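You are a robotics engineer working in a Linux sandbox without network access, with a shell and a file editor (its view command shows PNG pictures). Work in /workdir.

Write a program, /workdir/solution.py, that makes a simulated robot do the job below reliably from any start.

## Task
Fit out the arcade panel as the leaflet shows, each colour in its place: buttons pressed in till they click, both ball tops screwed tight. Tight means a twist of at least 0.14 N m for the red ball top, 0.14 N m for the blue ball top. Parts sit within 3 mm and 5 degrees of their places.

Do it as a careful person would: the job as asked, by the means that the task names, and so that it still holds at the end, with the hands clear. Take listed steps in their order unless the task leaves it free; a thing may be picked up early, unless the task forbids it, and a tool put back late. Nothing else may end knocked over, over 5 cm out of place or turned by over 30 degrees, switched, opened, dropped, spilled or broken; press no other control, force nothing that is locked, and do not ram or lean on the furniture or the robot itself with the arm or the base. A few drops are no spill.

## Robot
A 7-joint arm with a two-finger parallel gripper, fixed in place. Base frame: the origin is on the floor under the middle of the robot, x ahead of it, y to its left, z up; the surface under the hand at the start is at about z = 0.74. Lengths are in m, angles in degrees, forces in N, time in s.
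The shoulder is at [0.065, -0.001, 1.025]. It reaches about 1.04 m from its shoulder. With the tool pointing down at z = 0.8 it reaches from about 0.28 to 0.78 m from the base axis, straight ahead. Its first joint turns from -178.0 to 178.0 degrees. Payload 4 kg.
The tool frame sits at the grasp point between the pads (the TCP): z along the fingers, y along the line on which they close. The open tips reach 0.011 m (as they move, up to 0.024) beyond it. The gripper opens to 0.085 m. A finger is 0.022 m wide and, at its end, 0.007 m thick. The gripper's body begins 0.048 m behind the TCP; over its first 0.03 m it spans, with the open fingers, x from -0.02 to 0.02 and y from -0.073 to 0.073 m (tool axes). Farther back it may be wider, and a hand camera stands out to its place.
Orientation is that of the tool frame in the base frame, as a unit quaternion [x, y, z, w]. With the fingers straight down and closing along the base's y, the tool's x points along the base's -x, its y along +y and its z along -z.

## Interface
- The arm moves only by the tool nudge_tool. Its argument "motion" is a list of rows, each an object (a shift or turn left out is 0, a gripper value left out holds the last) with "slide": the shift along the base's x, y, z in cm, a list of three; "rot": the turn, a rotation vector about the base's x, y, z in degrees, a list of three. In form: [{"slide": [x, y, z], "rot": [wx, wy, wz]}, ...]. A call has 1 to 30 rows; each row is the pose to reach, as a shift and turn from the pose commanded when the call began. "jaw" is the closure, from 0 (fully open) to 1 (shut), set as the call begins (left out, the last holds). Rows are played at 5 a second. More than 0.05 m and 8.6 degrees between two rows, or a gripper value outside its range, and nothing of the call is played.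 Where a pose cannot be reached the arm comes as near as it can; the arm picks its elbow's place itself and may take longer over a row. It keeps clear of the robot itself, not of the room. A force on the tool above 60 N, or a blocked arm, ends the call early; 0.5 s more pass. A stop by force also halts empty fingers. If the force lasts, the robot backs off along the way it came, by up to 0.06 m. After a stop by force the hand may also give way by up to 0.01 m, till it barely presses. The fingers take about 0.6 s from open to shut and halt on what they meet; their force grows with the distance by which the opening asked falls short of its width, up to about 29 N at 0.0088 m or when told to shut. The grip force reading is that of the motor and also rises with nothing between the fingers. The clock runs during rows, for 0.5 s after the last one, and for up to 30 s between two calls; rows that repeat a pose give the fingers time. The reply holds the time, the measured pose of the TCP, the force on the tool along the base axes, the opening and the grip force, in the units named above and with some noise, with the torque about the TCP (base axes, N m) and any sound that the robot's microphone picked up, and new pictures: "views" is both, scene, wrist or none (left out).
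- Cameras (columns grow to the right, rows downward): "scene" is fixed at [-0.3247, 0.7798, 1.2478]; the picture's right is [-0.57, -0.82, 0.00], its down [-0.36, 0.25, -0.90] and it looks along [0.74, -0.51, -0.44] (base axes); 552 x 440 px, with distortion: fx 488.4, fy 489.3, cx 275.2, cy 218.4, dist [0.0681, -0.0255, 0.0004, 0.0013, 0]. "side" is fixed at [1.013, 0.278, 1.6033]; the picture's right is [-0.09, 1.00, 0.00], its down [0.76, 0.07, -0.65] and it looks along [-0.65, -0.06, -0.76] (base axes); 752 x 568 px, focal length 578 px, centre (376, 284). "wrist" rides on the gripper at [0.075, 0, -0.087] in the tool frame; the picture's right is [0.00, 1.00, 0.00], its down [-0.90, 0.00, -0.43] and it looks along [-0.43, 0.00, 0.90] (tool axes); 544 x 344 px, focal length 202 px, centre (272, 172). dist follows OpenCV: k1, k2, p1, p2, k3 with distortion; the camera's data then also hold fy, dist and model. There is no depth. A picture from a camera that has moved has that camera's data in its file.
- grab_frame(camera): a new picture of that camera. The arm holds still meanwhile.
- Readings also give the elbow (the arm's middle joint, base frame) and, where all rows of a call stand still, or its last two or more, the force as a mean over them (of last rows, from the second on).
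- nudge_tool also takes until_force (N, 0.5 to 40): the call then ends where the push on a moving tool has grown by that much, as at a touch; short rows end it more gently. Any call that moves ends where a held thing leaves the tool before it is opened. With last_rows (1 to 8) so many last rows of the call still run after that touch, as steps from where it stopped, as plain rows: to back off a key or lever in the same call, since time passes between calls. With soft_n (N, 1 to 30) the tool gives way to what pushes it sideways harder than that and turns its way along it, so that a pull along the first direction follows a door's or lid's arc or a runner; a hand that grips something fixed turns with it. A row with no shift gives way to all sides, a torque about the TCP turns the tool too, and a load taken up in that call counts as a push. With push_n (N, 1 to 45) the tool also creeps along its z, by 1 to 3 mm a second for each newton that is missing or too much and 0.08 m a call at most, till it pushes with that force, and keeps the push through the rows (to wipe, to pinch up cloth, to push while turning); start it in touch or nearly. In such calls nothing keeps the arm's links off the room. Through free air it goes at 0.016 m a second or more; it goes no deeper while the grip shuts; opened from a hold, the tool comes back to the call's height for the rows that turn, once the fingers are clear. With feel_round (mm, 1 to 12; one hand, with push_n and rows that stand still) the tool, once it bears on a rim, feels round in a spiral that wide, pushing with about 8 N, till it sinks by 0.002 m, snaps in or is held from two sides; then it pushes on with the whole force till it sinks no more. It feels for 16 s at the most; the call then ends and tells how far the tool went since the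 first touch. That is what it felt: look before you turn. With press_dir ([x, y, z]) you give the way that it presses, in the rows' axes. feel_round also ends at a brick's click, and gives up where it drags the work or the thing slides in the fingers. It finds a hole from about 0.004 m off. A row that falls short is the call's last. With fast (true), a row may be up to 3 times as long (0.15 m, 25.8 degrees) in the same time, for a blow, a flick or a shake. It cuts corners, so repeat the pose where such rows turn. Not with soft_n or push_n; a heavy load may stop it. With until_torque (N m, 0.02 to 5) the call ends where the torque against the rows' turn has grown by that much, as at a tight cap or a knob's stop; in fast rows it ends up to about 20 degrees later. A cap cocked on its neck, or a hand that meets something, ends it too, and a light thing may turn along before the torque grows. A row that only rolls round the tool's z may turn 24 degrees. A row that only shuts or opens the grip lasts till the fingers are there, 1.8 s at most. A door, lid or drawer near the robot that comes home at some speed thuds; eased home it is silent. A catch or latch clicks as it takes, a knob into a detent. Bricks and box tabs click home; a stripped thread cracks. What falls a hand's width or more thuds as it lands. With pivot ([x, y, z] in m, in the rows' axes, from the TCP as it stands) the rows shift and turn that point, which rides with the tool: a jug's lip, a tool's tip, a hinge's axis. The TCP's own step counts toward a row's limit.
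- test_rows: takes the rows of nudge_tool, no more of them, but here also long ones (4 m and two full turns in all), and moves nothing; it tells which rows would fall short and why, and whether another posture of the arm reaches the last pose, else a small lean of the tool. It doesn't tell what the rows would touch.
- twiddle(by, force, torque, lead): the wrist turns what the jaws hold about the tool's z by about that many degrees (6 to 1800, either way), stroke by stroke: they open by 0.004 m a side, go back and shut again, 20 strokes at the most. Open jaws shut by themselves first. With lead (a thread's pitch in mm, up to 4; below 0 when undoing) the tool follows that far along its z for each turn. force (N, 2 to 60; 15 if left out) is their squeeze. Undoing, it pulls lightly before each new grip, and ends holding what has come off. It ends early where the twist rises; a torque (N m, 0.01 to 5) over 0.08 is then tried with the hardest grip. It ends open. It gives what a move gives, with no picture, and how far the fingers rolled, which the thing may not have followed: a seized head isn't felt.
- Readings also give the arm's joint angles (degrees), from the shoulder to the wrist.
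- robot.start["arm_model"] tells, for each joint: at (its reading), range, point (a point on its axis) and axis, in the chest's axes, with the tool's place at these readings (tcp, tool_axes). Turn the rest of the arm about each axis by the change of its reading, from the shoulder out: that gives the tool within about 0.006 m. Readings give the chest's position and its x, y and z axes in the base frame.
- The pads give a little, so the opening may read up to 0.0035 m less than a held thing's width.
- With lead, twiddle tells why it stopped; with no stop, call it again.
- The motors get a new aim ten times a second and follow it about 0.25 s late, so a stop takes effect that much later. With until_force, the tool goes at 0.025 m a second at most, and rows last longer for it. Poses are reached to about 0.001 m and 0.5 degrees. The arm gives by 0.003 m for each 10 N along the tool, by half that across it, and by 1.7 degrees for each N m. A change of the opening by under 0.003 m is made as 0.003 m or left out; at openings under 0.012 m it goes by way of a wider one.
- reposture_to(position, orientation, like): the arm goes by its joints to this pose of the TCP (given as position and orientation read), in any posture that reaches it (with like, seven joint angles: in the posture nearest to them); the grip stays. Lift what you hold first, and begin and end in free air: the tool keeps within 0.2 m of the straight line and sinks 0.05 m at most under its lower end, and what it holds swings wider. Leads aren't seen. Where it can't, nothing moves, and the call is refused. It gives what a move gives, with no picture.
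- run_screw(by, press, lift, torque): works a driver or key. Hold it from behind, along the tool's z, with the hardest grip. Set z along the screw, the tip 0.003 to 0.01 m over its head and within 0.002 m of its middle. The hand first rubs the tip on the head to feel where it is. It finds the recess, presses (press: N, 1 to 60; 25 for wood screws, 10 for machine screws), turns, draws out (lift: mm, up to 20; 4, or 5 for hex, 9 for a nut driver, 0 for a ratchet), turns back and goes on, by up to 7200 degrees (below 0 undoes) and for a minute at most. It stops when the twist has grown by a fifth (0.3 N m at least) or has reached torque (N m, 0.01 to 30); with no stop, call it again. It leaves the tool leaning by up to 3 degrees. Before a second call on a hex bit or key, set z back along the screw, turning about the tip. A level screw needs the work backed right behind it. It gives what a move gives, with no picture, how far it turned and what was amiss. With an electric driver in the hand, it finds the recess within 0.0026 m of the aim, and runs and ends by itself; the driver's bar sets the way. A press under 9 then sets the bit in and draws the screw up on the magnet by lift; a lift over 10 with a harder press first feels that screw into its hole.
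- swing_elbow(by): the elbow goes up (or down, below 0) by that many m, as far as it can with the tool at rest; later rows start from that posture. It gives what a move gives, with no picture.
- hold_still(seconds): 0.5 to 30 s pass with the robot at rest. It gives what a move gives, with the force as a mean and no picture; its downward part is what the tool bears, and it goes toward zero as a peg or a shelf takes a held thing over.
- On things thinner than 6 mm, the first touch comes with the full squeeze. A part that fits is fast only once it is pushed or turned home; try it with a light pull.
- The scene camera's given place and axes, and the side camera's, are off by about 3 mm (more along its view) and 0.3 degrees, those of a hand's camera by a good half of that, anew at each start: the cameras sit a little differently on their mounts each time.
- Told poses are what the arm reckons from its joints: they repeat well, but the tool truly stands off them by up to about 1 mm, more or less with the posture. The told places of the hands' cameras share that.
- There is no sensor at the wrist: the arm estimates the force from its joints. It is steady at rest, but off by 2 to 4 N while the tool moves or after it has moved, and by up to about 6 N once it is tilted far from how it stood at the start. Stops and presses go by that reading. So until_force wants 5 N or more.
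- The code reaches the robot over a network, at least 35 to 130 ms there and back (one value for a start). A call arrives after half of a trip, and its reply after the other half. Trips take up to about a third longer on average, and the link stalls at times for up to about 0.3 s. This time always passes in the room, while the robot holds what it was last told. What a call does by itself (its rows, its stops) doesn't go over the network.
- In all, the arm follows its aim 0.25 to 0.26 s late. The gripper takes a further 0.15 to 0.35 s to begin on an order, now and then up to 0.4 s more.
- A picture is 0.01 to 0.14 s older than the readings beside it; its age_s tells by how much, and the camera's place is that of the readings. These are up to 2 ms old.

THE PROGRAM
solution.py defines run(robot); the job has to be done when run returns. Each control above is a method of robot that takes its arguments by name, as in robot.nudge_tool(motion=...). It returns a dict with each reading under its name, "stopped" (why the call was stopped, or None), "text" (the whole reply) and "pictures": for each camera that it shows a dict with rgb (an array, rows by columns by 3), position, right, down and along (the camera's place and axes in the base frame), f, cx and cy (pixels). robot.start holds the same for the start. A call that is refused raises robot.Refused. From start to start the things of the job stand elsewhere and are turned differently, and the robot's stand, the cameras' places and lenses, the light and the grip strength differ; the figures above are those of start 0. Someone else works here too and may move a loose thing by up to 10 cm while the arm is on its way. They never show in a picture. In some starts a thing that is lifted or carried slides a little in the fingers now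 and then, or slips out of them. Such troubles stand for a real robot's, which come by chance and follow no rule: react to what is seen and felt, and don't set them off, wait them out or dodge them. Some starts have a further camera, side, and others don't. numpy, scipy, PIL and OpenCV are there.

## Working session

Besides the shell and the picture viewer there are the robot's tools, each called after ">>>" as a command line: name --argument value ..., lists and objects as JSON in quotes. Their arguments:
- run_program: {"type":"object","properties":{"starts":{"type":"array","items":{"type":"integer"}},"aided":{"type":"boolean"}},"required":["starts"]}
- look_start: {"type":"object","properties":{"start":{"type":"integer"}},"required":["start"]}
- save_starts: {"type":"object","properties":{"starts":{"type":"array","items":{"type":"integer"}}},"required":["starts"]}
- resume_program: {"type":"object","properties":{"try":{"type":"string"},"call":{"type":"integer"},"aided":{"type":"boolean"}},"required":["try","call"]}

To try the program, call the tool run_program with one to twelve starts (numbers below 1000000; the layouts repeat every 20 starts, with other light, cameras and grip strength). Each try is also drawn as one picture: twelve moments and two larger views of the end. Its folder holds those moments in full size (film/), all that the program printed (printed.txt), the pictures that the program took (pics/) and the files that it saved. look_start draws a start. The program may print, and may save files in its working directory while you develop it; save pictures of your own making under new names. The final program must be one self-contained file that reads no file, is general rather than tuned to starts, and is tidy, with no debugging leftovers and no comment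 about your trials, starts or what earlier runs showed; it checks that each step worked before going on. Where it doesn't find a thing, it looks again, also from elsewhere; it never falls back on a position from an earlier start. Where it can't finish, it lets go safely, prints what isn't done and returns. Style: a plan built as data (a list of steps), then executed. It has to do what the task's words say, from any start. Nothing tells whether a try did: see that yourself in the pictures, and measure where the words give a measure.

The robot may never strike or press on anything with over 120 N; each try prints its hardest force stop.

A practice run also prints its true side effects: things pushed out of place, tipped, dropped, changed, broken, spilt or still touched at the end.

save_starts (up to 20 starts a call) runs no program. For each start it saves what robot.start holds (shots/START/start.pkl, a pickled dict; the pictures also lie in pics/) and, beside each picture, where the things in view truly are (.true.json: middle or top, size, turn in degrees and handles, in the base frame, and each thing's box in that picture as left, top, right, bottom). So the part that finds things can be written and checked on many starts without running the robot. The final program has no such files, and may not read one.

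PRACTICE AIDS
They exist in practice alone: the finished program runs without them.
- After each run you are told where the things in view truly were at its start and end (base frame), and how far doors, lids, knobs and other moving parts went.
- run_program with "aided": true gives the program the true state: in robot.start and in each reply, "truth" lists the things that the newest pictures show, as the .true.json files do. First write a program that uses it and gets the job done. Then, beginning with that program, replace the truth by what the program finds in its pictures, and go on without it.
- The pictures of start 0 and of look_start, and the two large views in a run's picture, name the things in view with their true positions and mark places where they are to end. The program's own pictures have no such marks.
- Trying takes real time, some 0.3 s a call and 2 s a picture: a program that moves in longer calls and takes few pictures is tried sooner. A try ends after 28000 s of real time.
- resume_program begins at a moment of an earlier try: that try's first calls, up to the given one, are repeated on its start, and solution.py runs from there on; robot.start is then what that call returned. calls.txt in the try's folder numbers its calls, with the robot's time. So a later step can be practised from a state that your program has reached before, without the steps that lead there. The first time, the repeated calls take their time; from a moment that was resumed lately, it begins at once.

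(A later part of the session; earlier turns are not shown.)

```bash
cd /workdir; ls -R runs/002_start0 | head -50; head -c 6000 runs/002_start0/printed.txt | tail -c 3200; cat runs/002_start0/calls.txt | head -8
```

```text
runs/002_start0:
calls.txt
film
film.png
pics
printed.txt
shots.pkl
solution.py

runs/002_start0/film:
00_0s.png
01_0s.png
02_7s.png
03_7s.png
04_14s.png
05_14s.png
06_19s.png
07_19s.png
08_25s.png
09_25s.png
10_29s.png
11_29s.png

runs/002_start0/pics:
000_scene.json
000_scene.png
000_side.json
000_side.png
000_wrist.json
000_wrist.png
002_wrist.json
002_wrist.png
004_wrist.json
004_wrist.png
007_wrist.json
007_wrist.png
009_wrist.json
009_wrist.png
011_wrist.json
011_wrist.png
014_wrist.json
014_wrist.png
016_wrist.json
016_wrist.png
018_wrist.json
018_wrist.png
021_wrist.json
021_wrist.png
024_wrist.json
024_wrist.png
1.1007]
orientation: [-0.383, 0.924, 0.0, -0.001]
contact_force: [0.8, 0.1, -0.3]
wrist_torque: [0.0, 0.23, 0.12]
opening: 0.0851
grasp_force: 0.0
joint angles: [29.8, 24.3, -21.7, 67.3, 8.7, 90.1, 175.3]
elbow: [0.211, 0.08, 1.409]
joints allow a turn about the tool's z of: [360.0, 0.0]
chest position: [0.0, 0.0, 1.0248]
chest axes: [[1.0, 0.0, 0.0], [0.0, 1.0, 0.0], [0.0, 0.0, 1.0]]
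dict_keys(['stopped', 'text', 'time', 'position', 'orientation', 'contact_force', 'wrist_torque', 'opening', 'grasp_force', 'joint angles', 'elbow', "joints allow a turn about the tool's z of", 'chest position', 'chest axes', 'truth', 'pictures'])
 t=4.2 p [0.4212, 0.337, 1.0527] err [-1.7 -0.9  2.7] rerr [ 1.35 -1.46  0.03] F [0.6, 0.7, 0.4] T [-0.13, 0.03, 0.06] open 0.0851 gf 0.1 stop None J [37.2, 47.0, -18.9, 40.3, 11.9, 117.1, 175.2]
 t=7.2 p [0.1666, 0.5489, 0.9023] err [-1.7 -1.1  2.3] rerr [ 0.95 -1.1   0.18] F [1.7, -0.6, -0.8] T [0.16, 0.34, 0.08] open 0.0851 gf 0.0 stop None J [68.7, 41.6, -19.7, 75.4, 15.5, 64.4, 134.9]
 t=9.3 p [0.3076, 0.4071, 0.9031] err [-2.1 -1.5  3.1] rerr [ 1.25 -1.22 -0.18] F [0.8, 1.1, -1.5] T [-0.14, 0.19, 0.16] open 0.0851 gf 0.0 stop None J [45.0, 31.6, -21.0, 94.2, 13.9, 55.1, 154.0]
 t=11.6 p [0.4925, 0.2229, 0.9028] err [-1.1 -1.8  2.8] rerr [ 1.25 -1.22 -0.18] F [2.0, 1.3, -0.5] T [-0.26, 0.31, 0.22] open 0.0851 gf 0.1 stop None J [-1.0, 39.3, -46.2, 91.5, 31.2, 61.0, 171.4]
 t=13.9 p [0.6333, 0.0822, 0.903] err [-1.7 -1.1  3. ] rerr [ 1.25 -1.22 -0.18] F [1.7, 0.9, -0.8] T [-0.12, 0.34, 0.12] open 0.0851 gf 0.0 stop None J [-21.7, 73.6, -95.0, 69.4, 76.3, 98.6, 175.2]
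 t=16.0 p [0.4459, 0.1424, 0.8627] err [-1.7 -1.   2.7] rerr [ 1.14 -1.26 -0.18] F [1.6, -0.5, -0.7] T [-0.01, 0.4, 0.01] open 0.0851 gf 0.1 stop None J [-24.7, 71.7, -97.1, 108.8, 71.6, 89.3, 139.4]
 t=17.7 p [0.3355, 0.2518, 0.8625] err [-2.5 -1.2  2.5] rerr [ 0.99 -1.2  -0.18] F [1.2, -0.4, -0.3] T [0.08, 0.31, 0.06] open 0.0851 gf 0.1 stop None J [-5.1, 66.8, -95.2, 115.8, 68.4, 84.0, 114.1]
 t=19.4 p [0.2264, 0.362, 0.8628] err [-2.  -0.6  2.8] rerr [ 1.14 -1.26 -0.18] F [1.5, 0.0, -0.1] T [0.01, 0.31, 0.14] open 0.0851 gf 0.1 stop None J [19.6, 63.4, -89.6, 111.1, 66.8, 80.3, 96.0]
 t=21.7 p [0.4215, 0.3366, 1.0027] err [-1.4 -1.3  2.7] rerr [ 1.1  -1.16 -0.18] F [0.6, 0.1, 0.1] T [0.07, 0.15, 0.14] open 0.0851 gf 0.1 stop None J [5.8, 60.0, -98.0, 79.3, 62.5, 101.0, 134.6]
 t=23.3 p [0.4921, 0.4071, 0.9832] err [-1.5 -1.5  3.2] rerr [ 0.99 -1.12 -0.05] F [1.6, -0.5, 0.1] T [0.09, 0.19, 0.19] open 0.0851 gf 0.1 stop None J [-0.5, 62.5, -97.2, 97.1, 87.8, 75.0, 123.1]
 t=24.8 p [0.5841, 0.3857, 0.9324] err [-1.4 -1.7  2.4] rerr [ 1.29 -1.19  0.15] F [0.7, -0.9, -1.3] T [0.29, 0.25, 0.27] open 0.0851 gf 0.1 stop None J [1.3, 70.4, -93.7, 77.3, 84.0, 79.8, 144.4]
 t=26.8 p [0.4709, 0.4997, 0.9333] err [-1.5 -0.8  3.3] rerr [ 1.35 -1.28  0.04] F [2.4, 0.0, -2.4] T [0.19, 0.31, 0.25] open 0.0851 gf 0.2 stop None J [18.0, 67.7, -90.1, 78.4, 85.5, 81.1, 127.1]
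 t=29.1 p [0.4074, 0.3225, 1.1028] err [-1.3 -1.2  2.8] rerr [ 1.29 -1.32  0.03] F [0.8, 0.0, 0.2] T [-0.08, 0.35, 0.2] open 0.0851 gf 0.1 stop None J [5.8, 47.6, -94.6, 68.8, 51.7, 106.0, 142.7]
1 2.7 s nudge_tool
2 2.8 s grab_frame
3 4.2 s nudge_tool
4 4.3 s grab_frame
5 7.2 s nudge_tool
6 7.3 s grab_frame
7 9.3 s nudge_tool
8 9.3 s grab_frame
```

```bash
cd /workdir; cat > dev/mont.py <<'E'
import sys,cv2,numpy as np
def mont(files,out,scale=1.8,cols=2,crop=None):
    ims=[]
    for f in files:
        im=cv2.imread(f) if isinstance(f,str) else f
        if crop: im=im[crop[1]:crop[3],crop[0]:crop[2]]
        im=cv2.resize(im,None,fx=scale,fy=scale,interpolation=cv2.INTER_CUBIC)
        if isinstance(f,str): cv2.putText(im,f.split('/')[-1],(5,18),0,0.55,(0,255,255),1)
        ims.append(im)
    H=max(i.shape[0] for i in ims);W=max(i.shape[1] for i in ims)
    ims=[cv2.copyMakeBorder(i,0,H-i.shape[0],0,W-i.shape[1],0) for i in ims]
    while len(ims)%cols: ims.append(np.zeros_like(ims[0]))
    cv2.imwrite(out,np.vstack([np.hstack(ims[i:i+cols]) for i in range(0,len(ims),cols)]))
if __name__=='__main__':
    out,scale,cols=sys.argv[1],float(sys.argv[2]),int(sys.argv[3])
    fs=sys.argv[4:];crop=None
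    if ',' in fs[0]: crop=list(map(int,fs[0].split(',')));fs=fs[1:]
    mont(fs,out,scale,cols,crop)
E
P=runs/002_start0/pics; python3 dev/mont.py pics/m1.png 1.8 2 $P/002_wrist.png $P/004_wrist.png $P/007_wrist.png $P/009_wrist.png $P/011_wrist.png $P/014_wrist.png; python3 dev/mont.py pics/m2.png 1.8 2 $P/016_wrist.png $P/018_wrist.png $P/021_wrist.png $P/024_wrist.png
```

```text
(no output)
```

View /workdir/pics/m1.png

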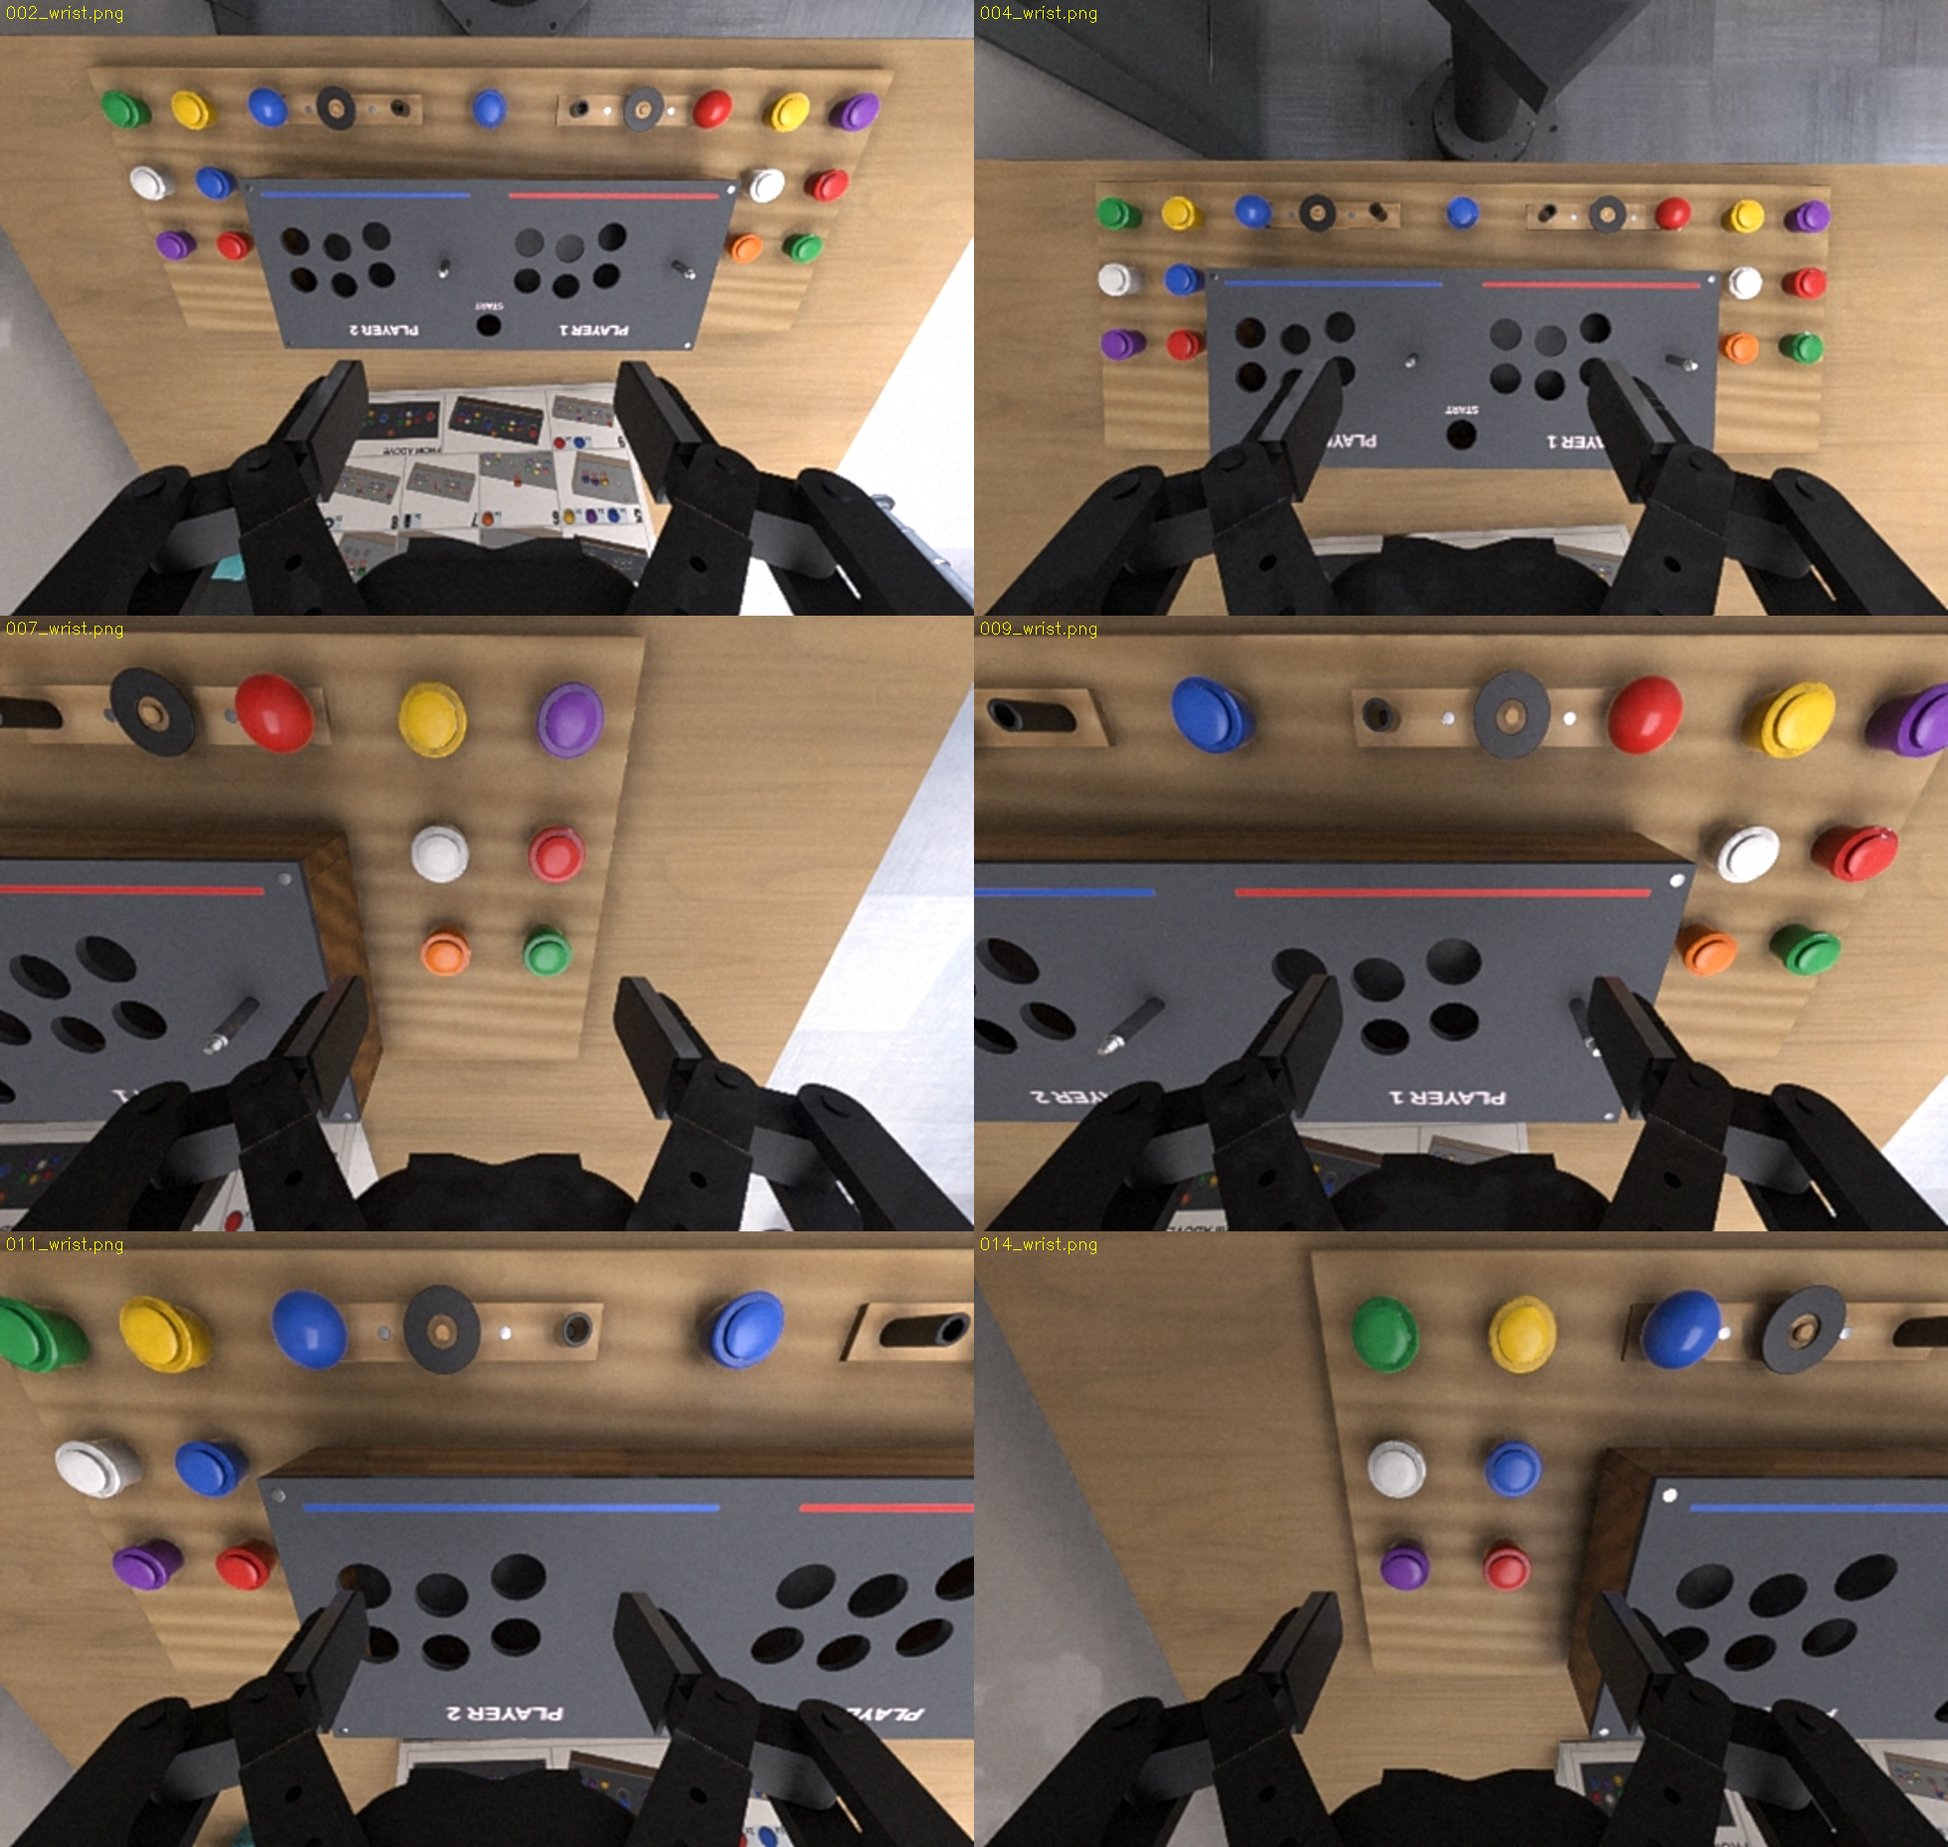

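View /workdir/pics/m2.png

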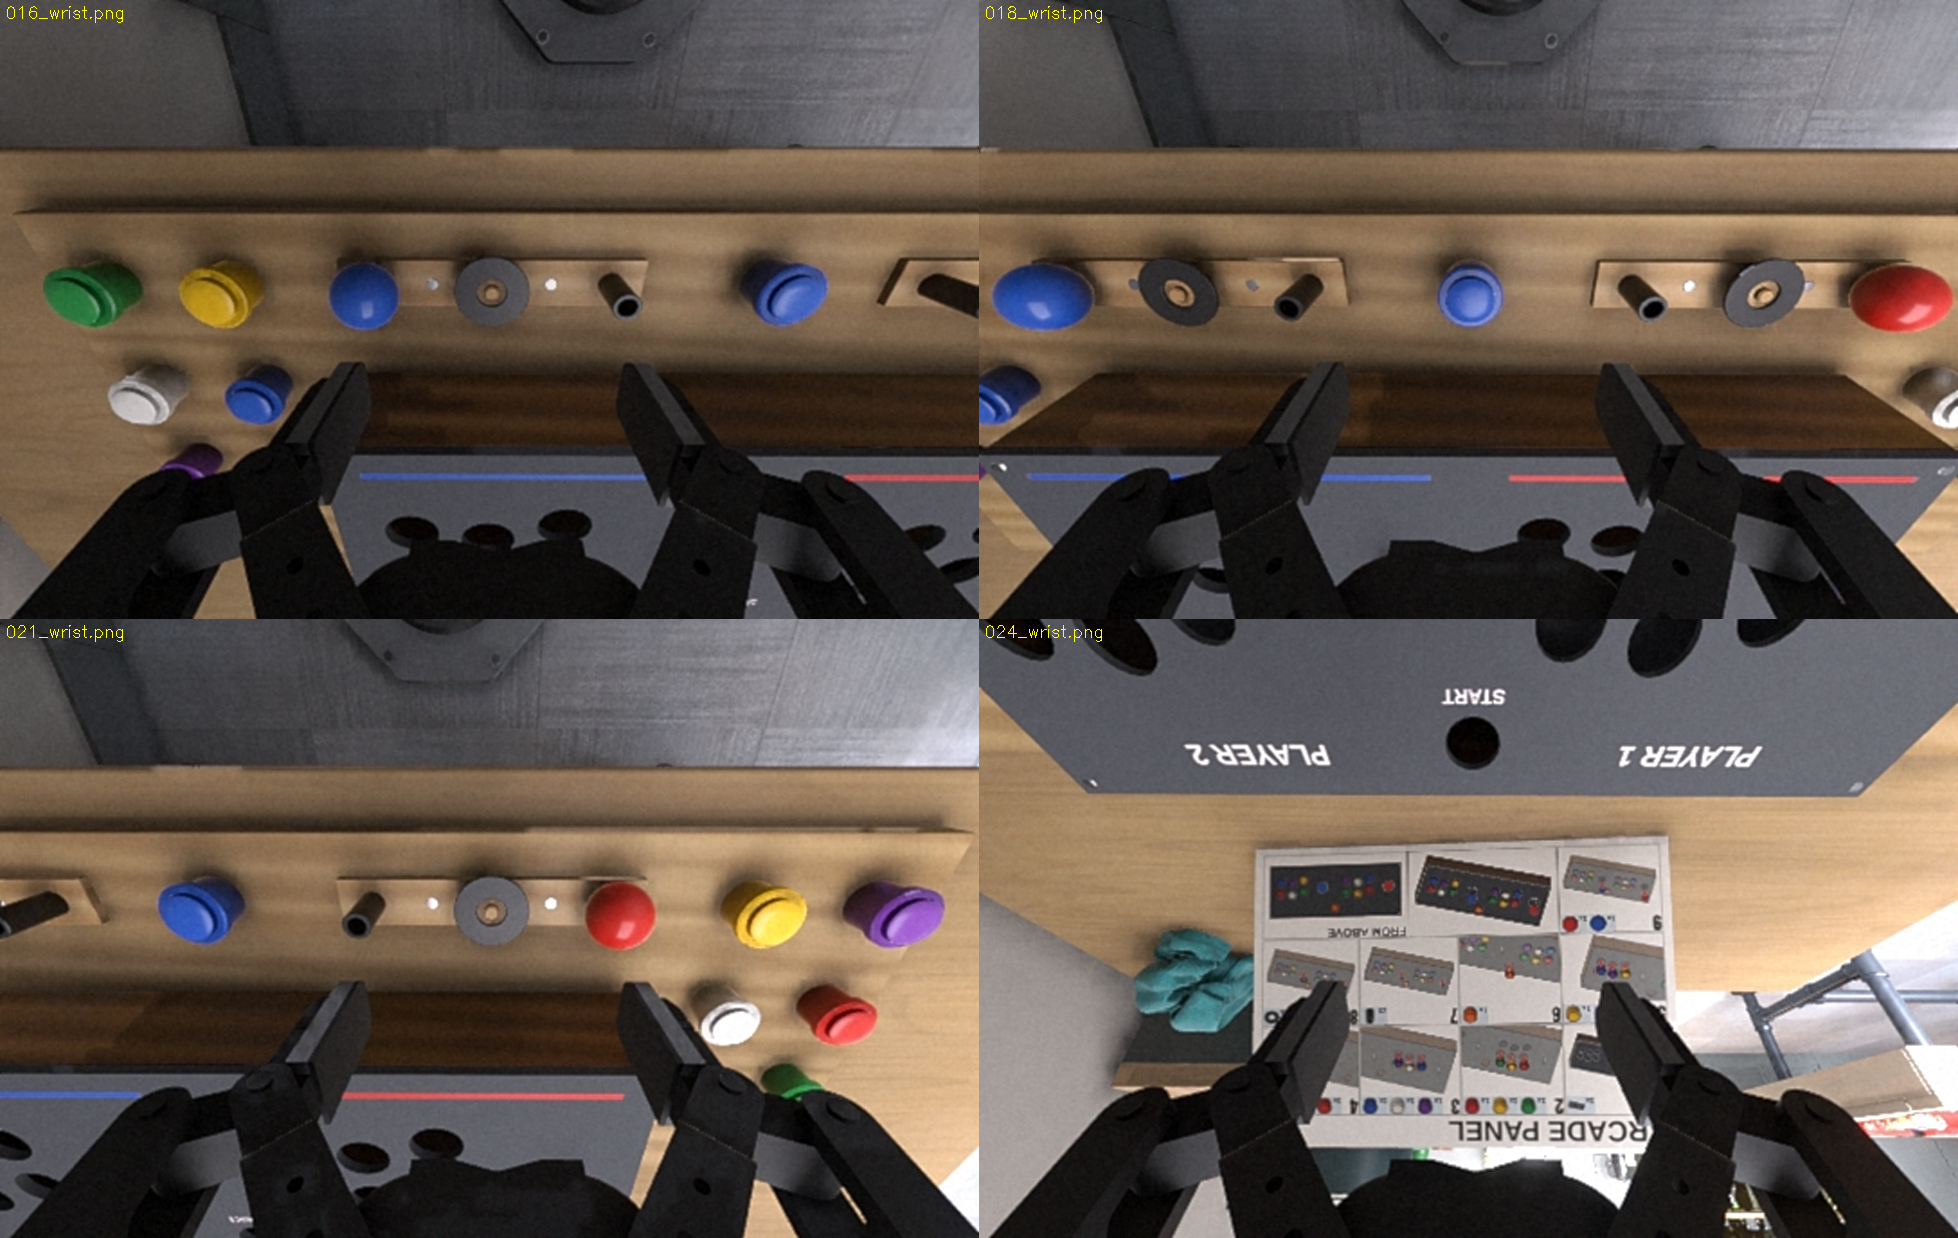

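```bash
cd /workdir; cat > dev/geo.py <<'E'
import numpy as np, cv2, pickle
from scipy.spatial.transform import Rotation as Rot
O = np.array([0.338, 0.253, 0.0]); U = np.array([1, -1, 0]) / 2 ** .5; V = np.array([1, 1, 0]) / 2 ** .5; Z = np.array([0, 0, 1.0])
def B(u, v, z): return O + U * u + V * v + Z * z
def toB(p): p=np.asarray(p)-O; return np.stack([p@U,p@V,p@Z],-1)
def proj(pic,P):
    M=np.array([pic['right'],pic['down'],pic['along']]); q=(np.asarray(P)-pic['position'])@M.T
    x=q[...,0]/q[...,2]; y=q[...,1]/q[...,2]
    if pic.get('dist') is not None:
        k1,k2,p1,p2,k3=pic['dist']; r=x*x+y*y; s=1+k1*r+k2*r*r+k3*r**3
        x,y=x*s+2*p1*x*y+p2*(r+2*x*x), y*s+p1*(r+2*y*y)+2*p2*x*y
    return np.stack([pic['cx']+pic['f']*x,pic['cy']+pic.get('fy',pic['f'])*y],-1)
def ortho(pic,u0,u1,v0,v1,z,res):
    us=np.arange(u0,u1,res); vs=np.arange(v1,v0,-res)
    P=O+us[None,:,None]*U+vs[:,None,None]*V+z*Z
    q=(proj(pic,P)-0.5).astype(np.float32)
    return cv2.remap(pic['rgb'],q[...,0],q[...,1],cv2.INTER_CUBIC)
def ray(pic,px):
    d=(px[0]-pic['cx'])/pic['f']*pic['right']+(px[1]-pic['cy'])/pic['f']*pic['down']+pic['along']
    return d/np.linalg.norm(d)
def tri(obs):
    A=np.zeros((3,3));b=np.zeros(3)
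    for pic,px in obs:
        d=ray(pic,px);M=np.eye(3)-np.outer(d,d);A+=M;b+=M@pic['position']
    return np.linalg.solve(A,b)
E
cat > dev/t1.py <<'E'
from geo import *
S=pickle.load(open('../runs/002_start0/shots.pkl','rb'))
for s in S:
    R=Rot.from_quat(s['orientation']);p=s['pic']
    print(s['name'],np.round(R.inv().apply(p['position']-s['position']),4),np.round(R.inv().apply(p['along']),4),np.round(R.inv().apply(p['right']),4),p['age_s'])
# plane sweep for the panel top
for z in np.arange(0.800,0.83,0.002):
    a=[cv2.cvtColor(ortho(S[i]['pic'],-0.2,0.2,0.075,0.105,z,0.001),cv2.COLOR_RGB2GRAY).astype(float) for i in (0,3,4)]
    a=[ortho(S[i]['pic'],-0.07,0.07,0.07,0.11,z,0.0005).astype(float) for i in (3,4)]
    print(round(z,3),np.abs((a[0][...,0]-a[0][...,2])-(a[1][...,0]-a[1][...,2])).mean())
cv2.imwrite('../pics/m1.png',np.vstack([cv2.resize(S[i]['pic']['rgb'][::-1,::-1,::-1],None,fx=3,fy=3,interpolation=cv2.INTER_CUBIC) for i in (10,11)]))
E
cd dev; python3 t1.py
```

```text
high [ 0.0752  0.0003 -0.0875] [-4.295e-01 -3.000e-04  9.031e-01] [5.e-04 1.e+00 5.e-04] 0.029
highvert [ 0.0755  0.0003 -0.0877] [-0.4299  0.0011  0.9029] [ 1.9000e-03  1.0001e+00 -5.0000e-04] 0.042
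mid-0.33 [ 0.0755 -0.0001 -0.0876] [-0.431   0.0016  0.9024] [ 0.0014  1.     -0.0012] 0.041
mid-0.13 [ 0.075   0.0003 -0.087 ] [-0.4285 -0.      0.9036] [4.e-04 1.e+00 3.e-04] 0.041
mid0.13 [ 0.0754  0.0004 -0.0875] [-4.284e-01  6.000e-04  9.036e-01] [ 2.e-04  1.e+00 -6.e-04] 0.035
mid0.33 [ 0.0753  0.0002 -0.0876] [-0.4284  0.      0.9036] [7.e-04 1.e+00 4.e-04] 0.049
row0.155 [ 0.0753  0.0003 -0.0879] [-4.296e-01  8.000e-04  9.031e-01] [ 2.e-04  1.e+00 -7.e-04] 0.029
row0 [ 0.0756  0.0001 -0.0876] [-0.4312  0.0016  0.9022] [ 8.0e-04  1.0e+00 -1.2e-03] 0.042
row-0.155 [ 0.0754 -0.0001 -0.0874] [-4.291e-01  8.000e-04  9.032e-01] [ 4.e-04  1.e+00 -7.e-04] 0.042
leaf [ 0.0753  0.0003 -0.0877] [-4.299e-01  7.000e-04  9.029e-01] [ 5.e-04  1.e+00 -6.e-04] 0.038
leaf2 [ 0.0754  0.0001 -0.088 ] [-0.4309  0.0011  0.9024] [ 2.000e-04  9.999e-01 -1.200e-03] 0.021
leaf3 [ 0.0753  0.0003 -0.0877] [-4.288e-01 -3.000e-04  9.034e-01] [3.e-04 1.e+00 4.e-04] 0.041
0.8 12.977455357142857
0.802 12.370044642857144
0.804 11.783080357142858
0.806 11.207276785714285
0.808 10.608705357142858
0.81 10.018169642857142
0.812 9.455178571428572
0.814 8.903303571428571
0.816 8.4028125
0.818 7.872857142857143
0.82 7.3600892857142854
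0.822 6.86
0.824 6.3837053571428575
0.826 6.427901785714286
0.828 6.889375
```

View /workdir/pics/m1.png

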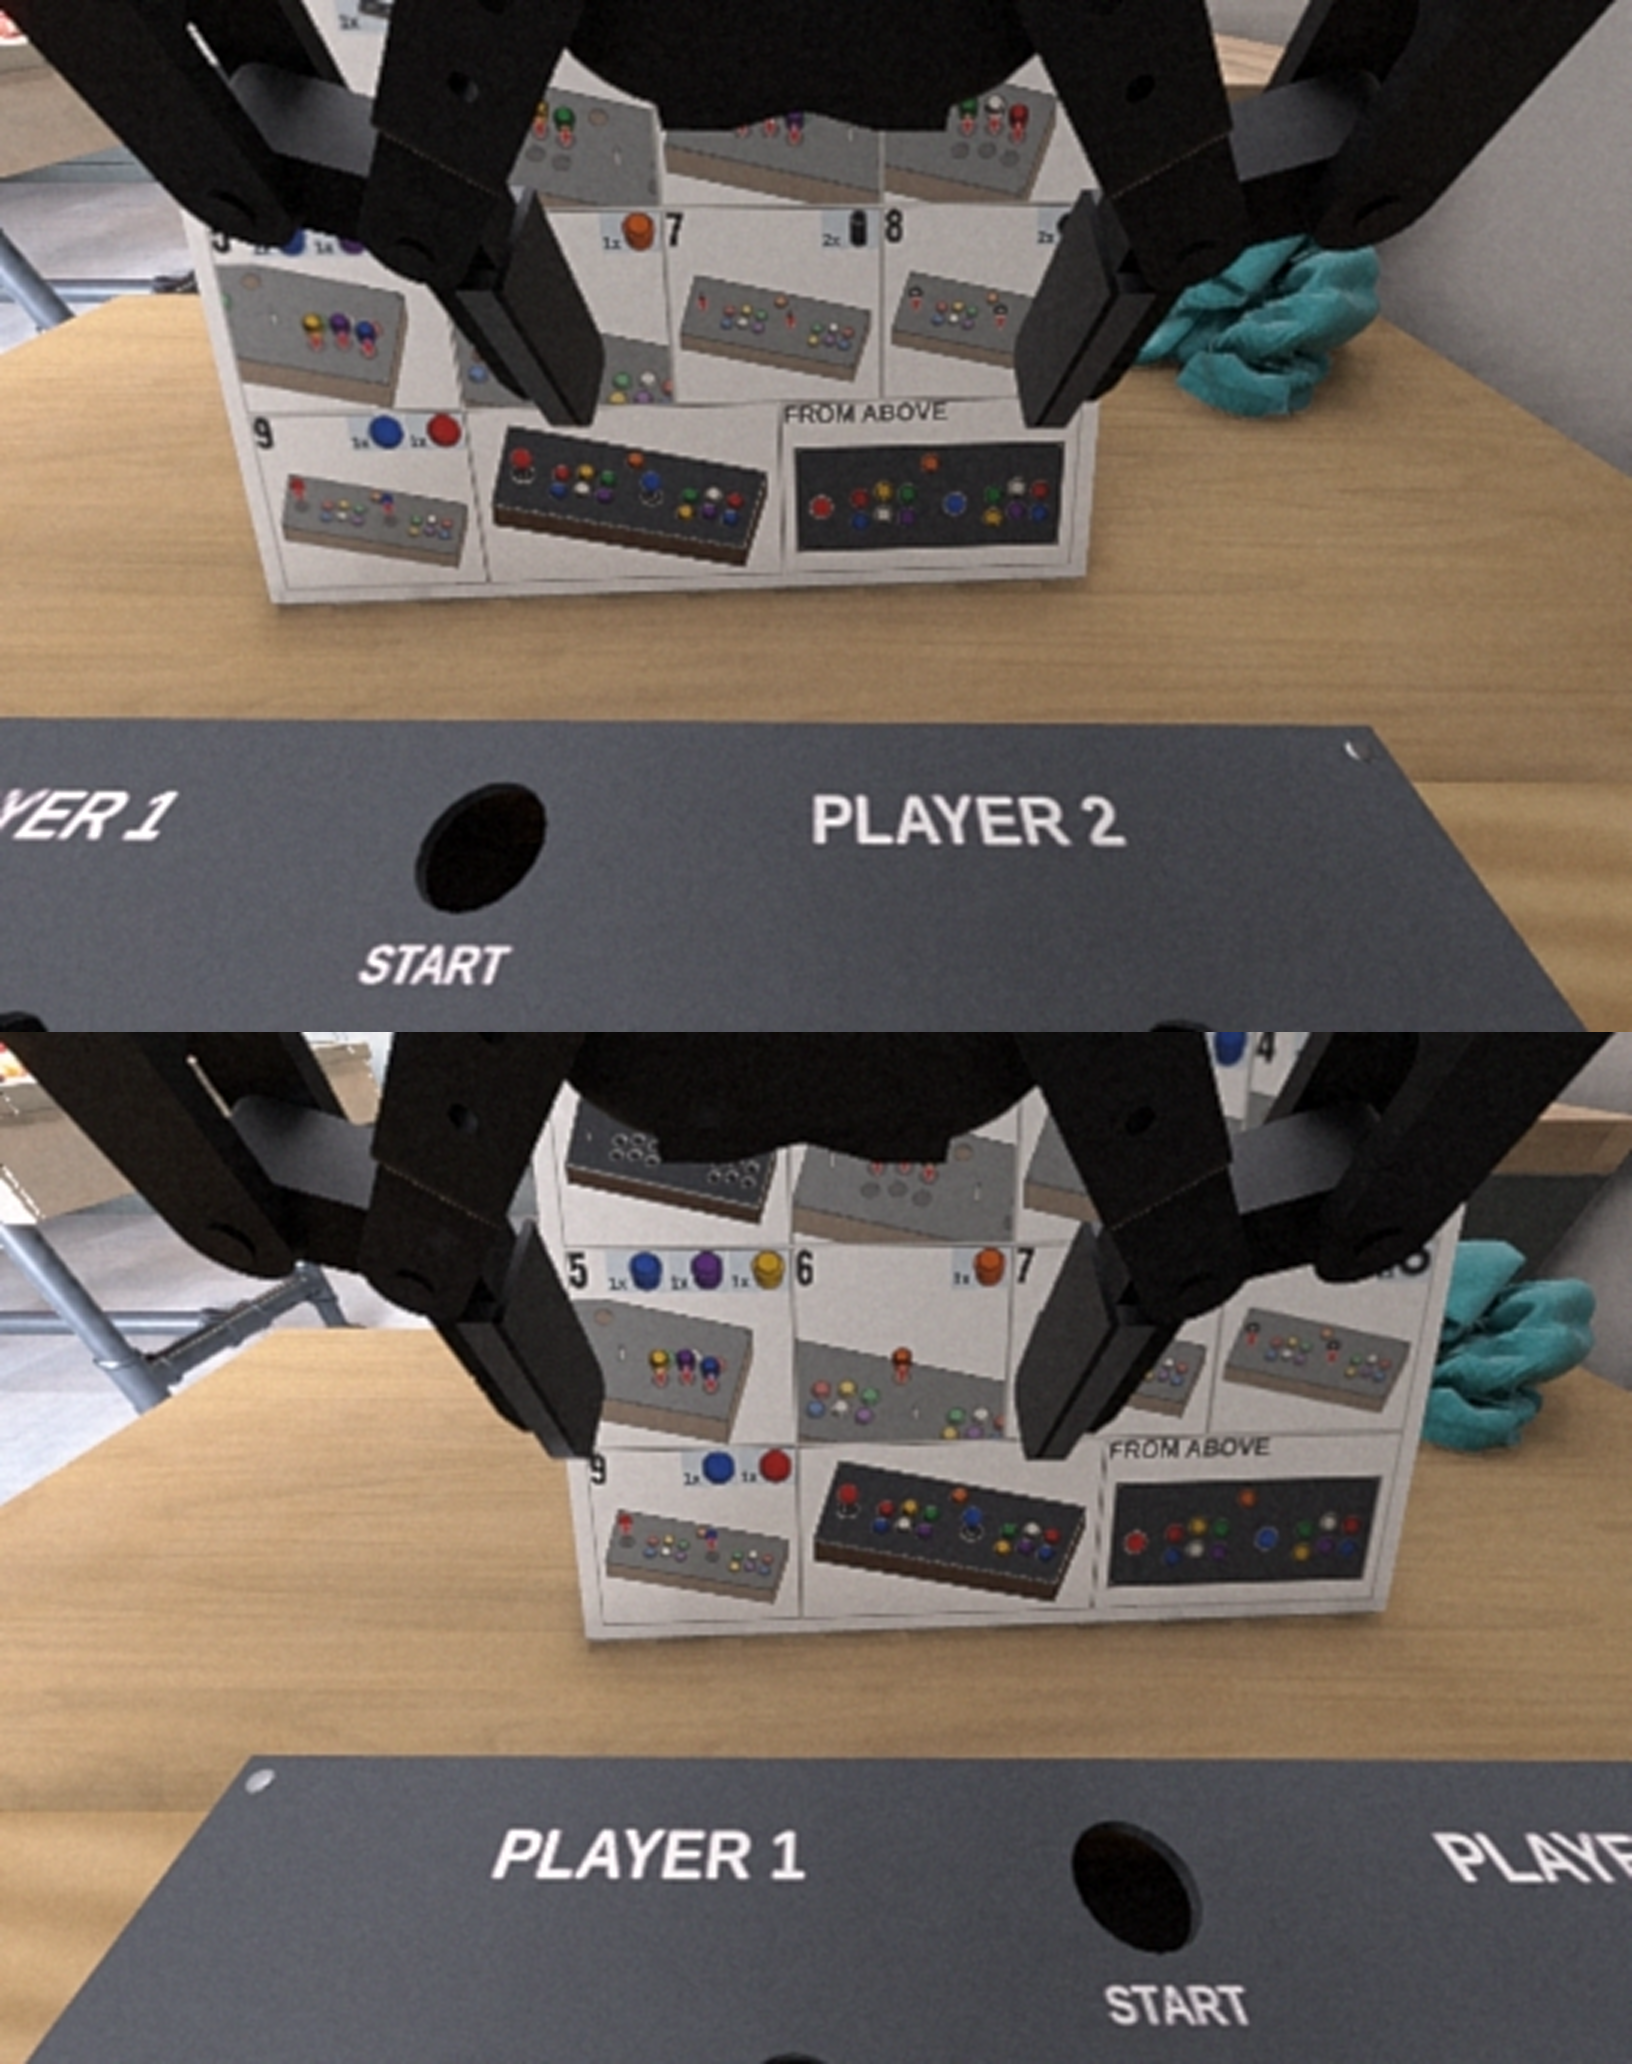

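```bash
cd /workdir/dev; cat > t2.py <<'E'
from geo import *
from mont import mont
ref=cv2.imread('../shots/13/pics/000_side.png')
c=np.float32([[13,125],[268,-22],[328,141],[145,297]])
ref=cv2.imread('../shots/5/pics/000_side.png')
c=np.float32([[175,112],[353,29],[400,165],[244,259]])
W,H=500,350
H0=cv2.getPerspectiveTransform(c,np.float32([[0,0],[W,0],[W,H],[0,H]]))
T=cv2.warpPerspective(ref,H0,(W,H),flags=cv2.INTER_CUBIC)
sift=cv2.AffineFeature_create(cv2.SIFT_create(),2)
k0,d0=sift.detectAndCompute(T,None)
out=[]
for s in range(20):
    best=None
    for cam in ('side','scene'):
        im=cv2.imread(f'../shots/{s}/pics/000_{cam}.png');im=cv2.resize(im,None,fx=1.6,fy=1.6,interpolation=cv2.INTER_CUBIC)
        k,d=cv2.SIFT_create().detectAndCompute(im,None)
        m=cv2.BFMatcher().match(d,d0); m=sorted(m,key=lambda x:x.distance)[:200]
        Hh,inl=cv2.findHomography(np.float32([k[x.queryIdx].pt for x in m]),np.float32([k0[x.trainIdx].pt for x in m]),cv2.RANSAC,4)
        if Hh is None: continue
        w=cv2.warpPerspective(im,Hh,(W,H),flags=cv2.INTER_CUBIC)
        sc=np.corrcoef(w.ravel(),T.ravel())[0,1]
        if best is None or sc>best[0]: best=(sc,w)
    w=best[1].copy();cv2.putText(w,str(s),(440,30),0,0.9,(0,0,255),2);out.append(w)
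mont(out,'../pics/m1.png',1,4)
S=pickle.load(open('../runs/002_start0/shots.pkl','rb'))
a=ortho(S[0]['pic'],-0.26,0.26,0.05,0.26,0.825,0.0003)
b=ortho(S[3]['pic'],-0.26,0.26,0.05,0.26,0.825,0.0003)
c=ortho(S[4]['pic'],-0.26,0.26,0.05,0.26,0.825,0.0003)
cv2.imwrite('../pics/m2.png',np.vstack([a,b//2+c//2])[:,:,::-1])
E
python3 t2.py
```

```text
(no output)
```

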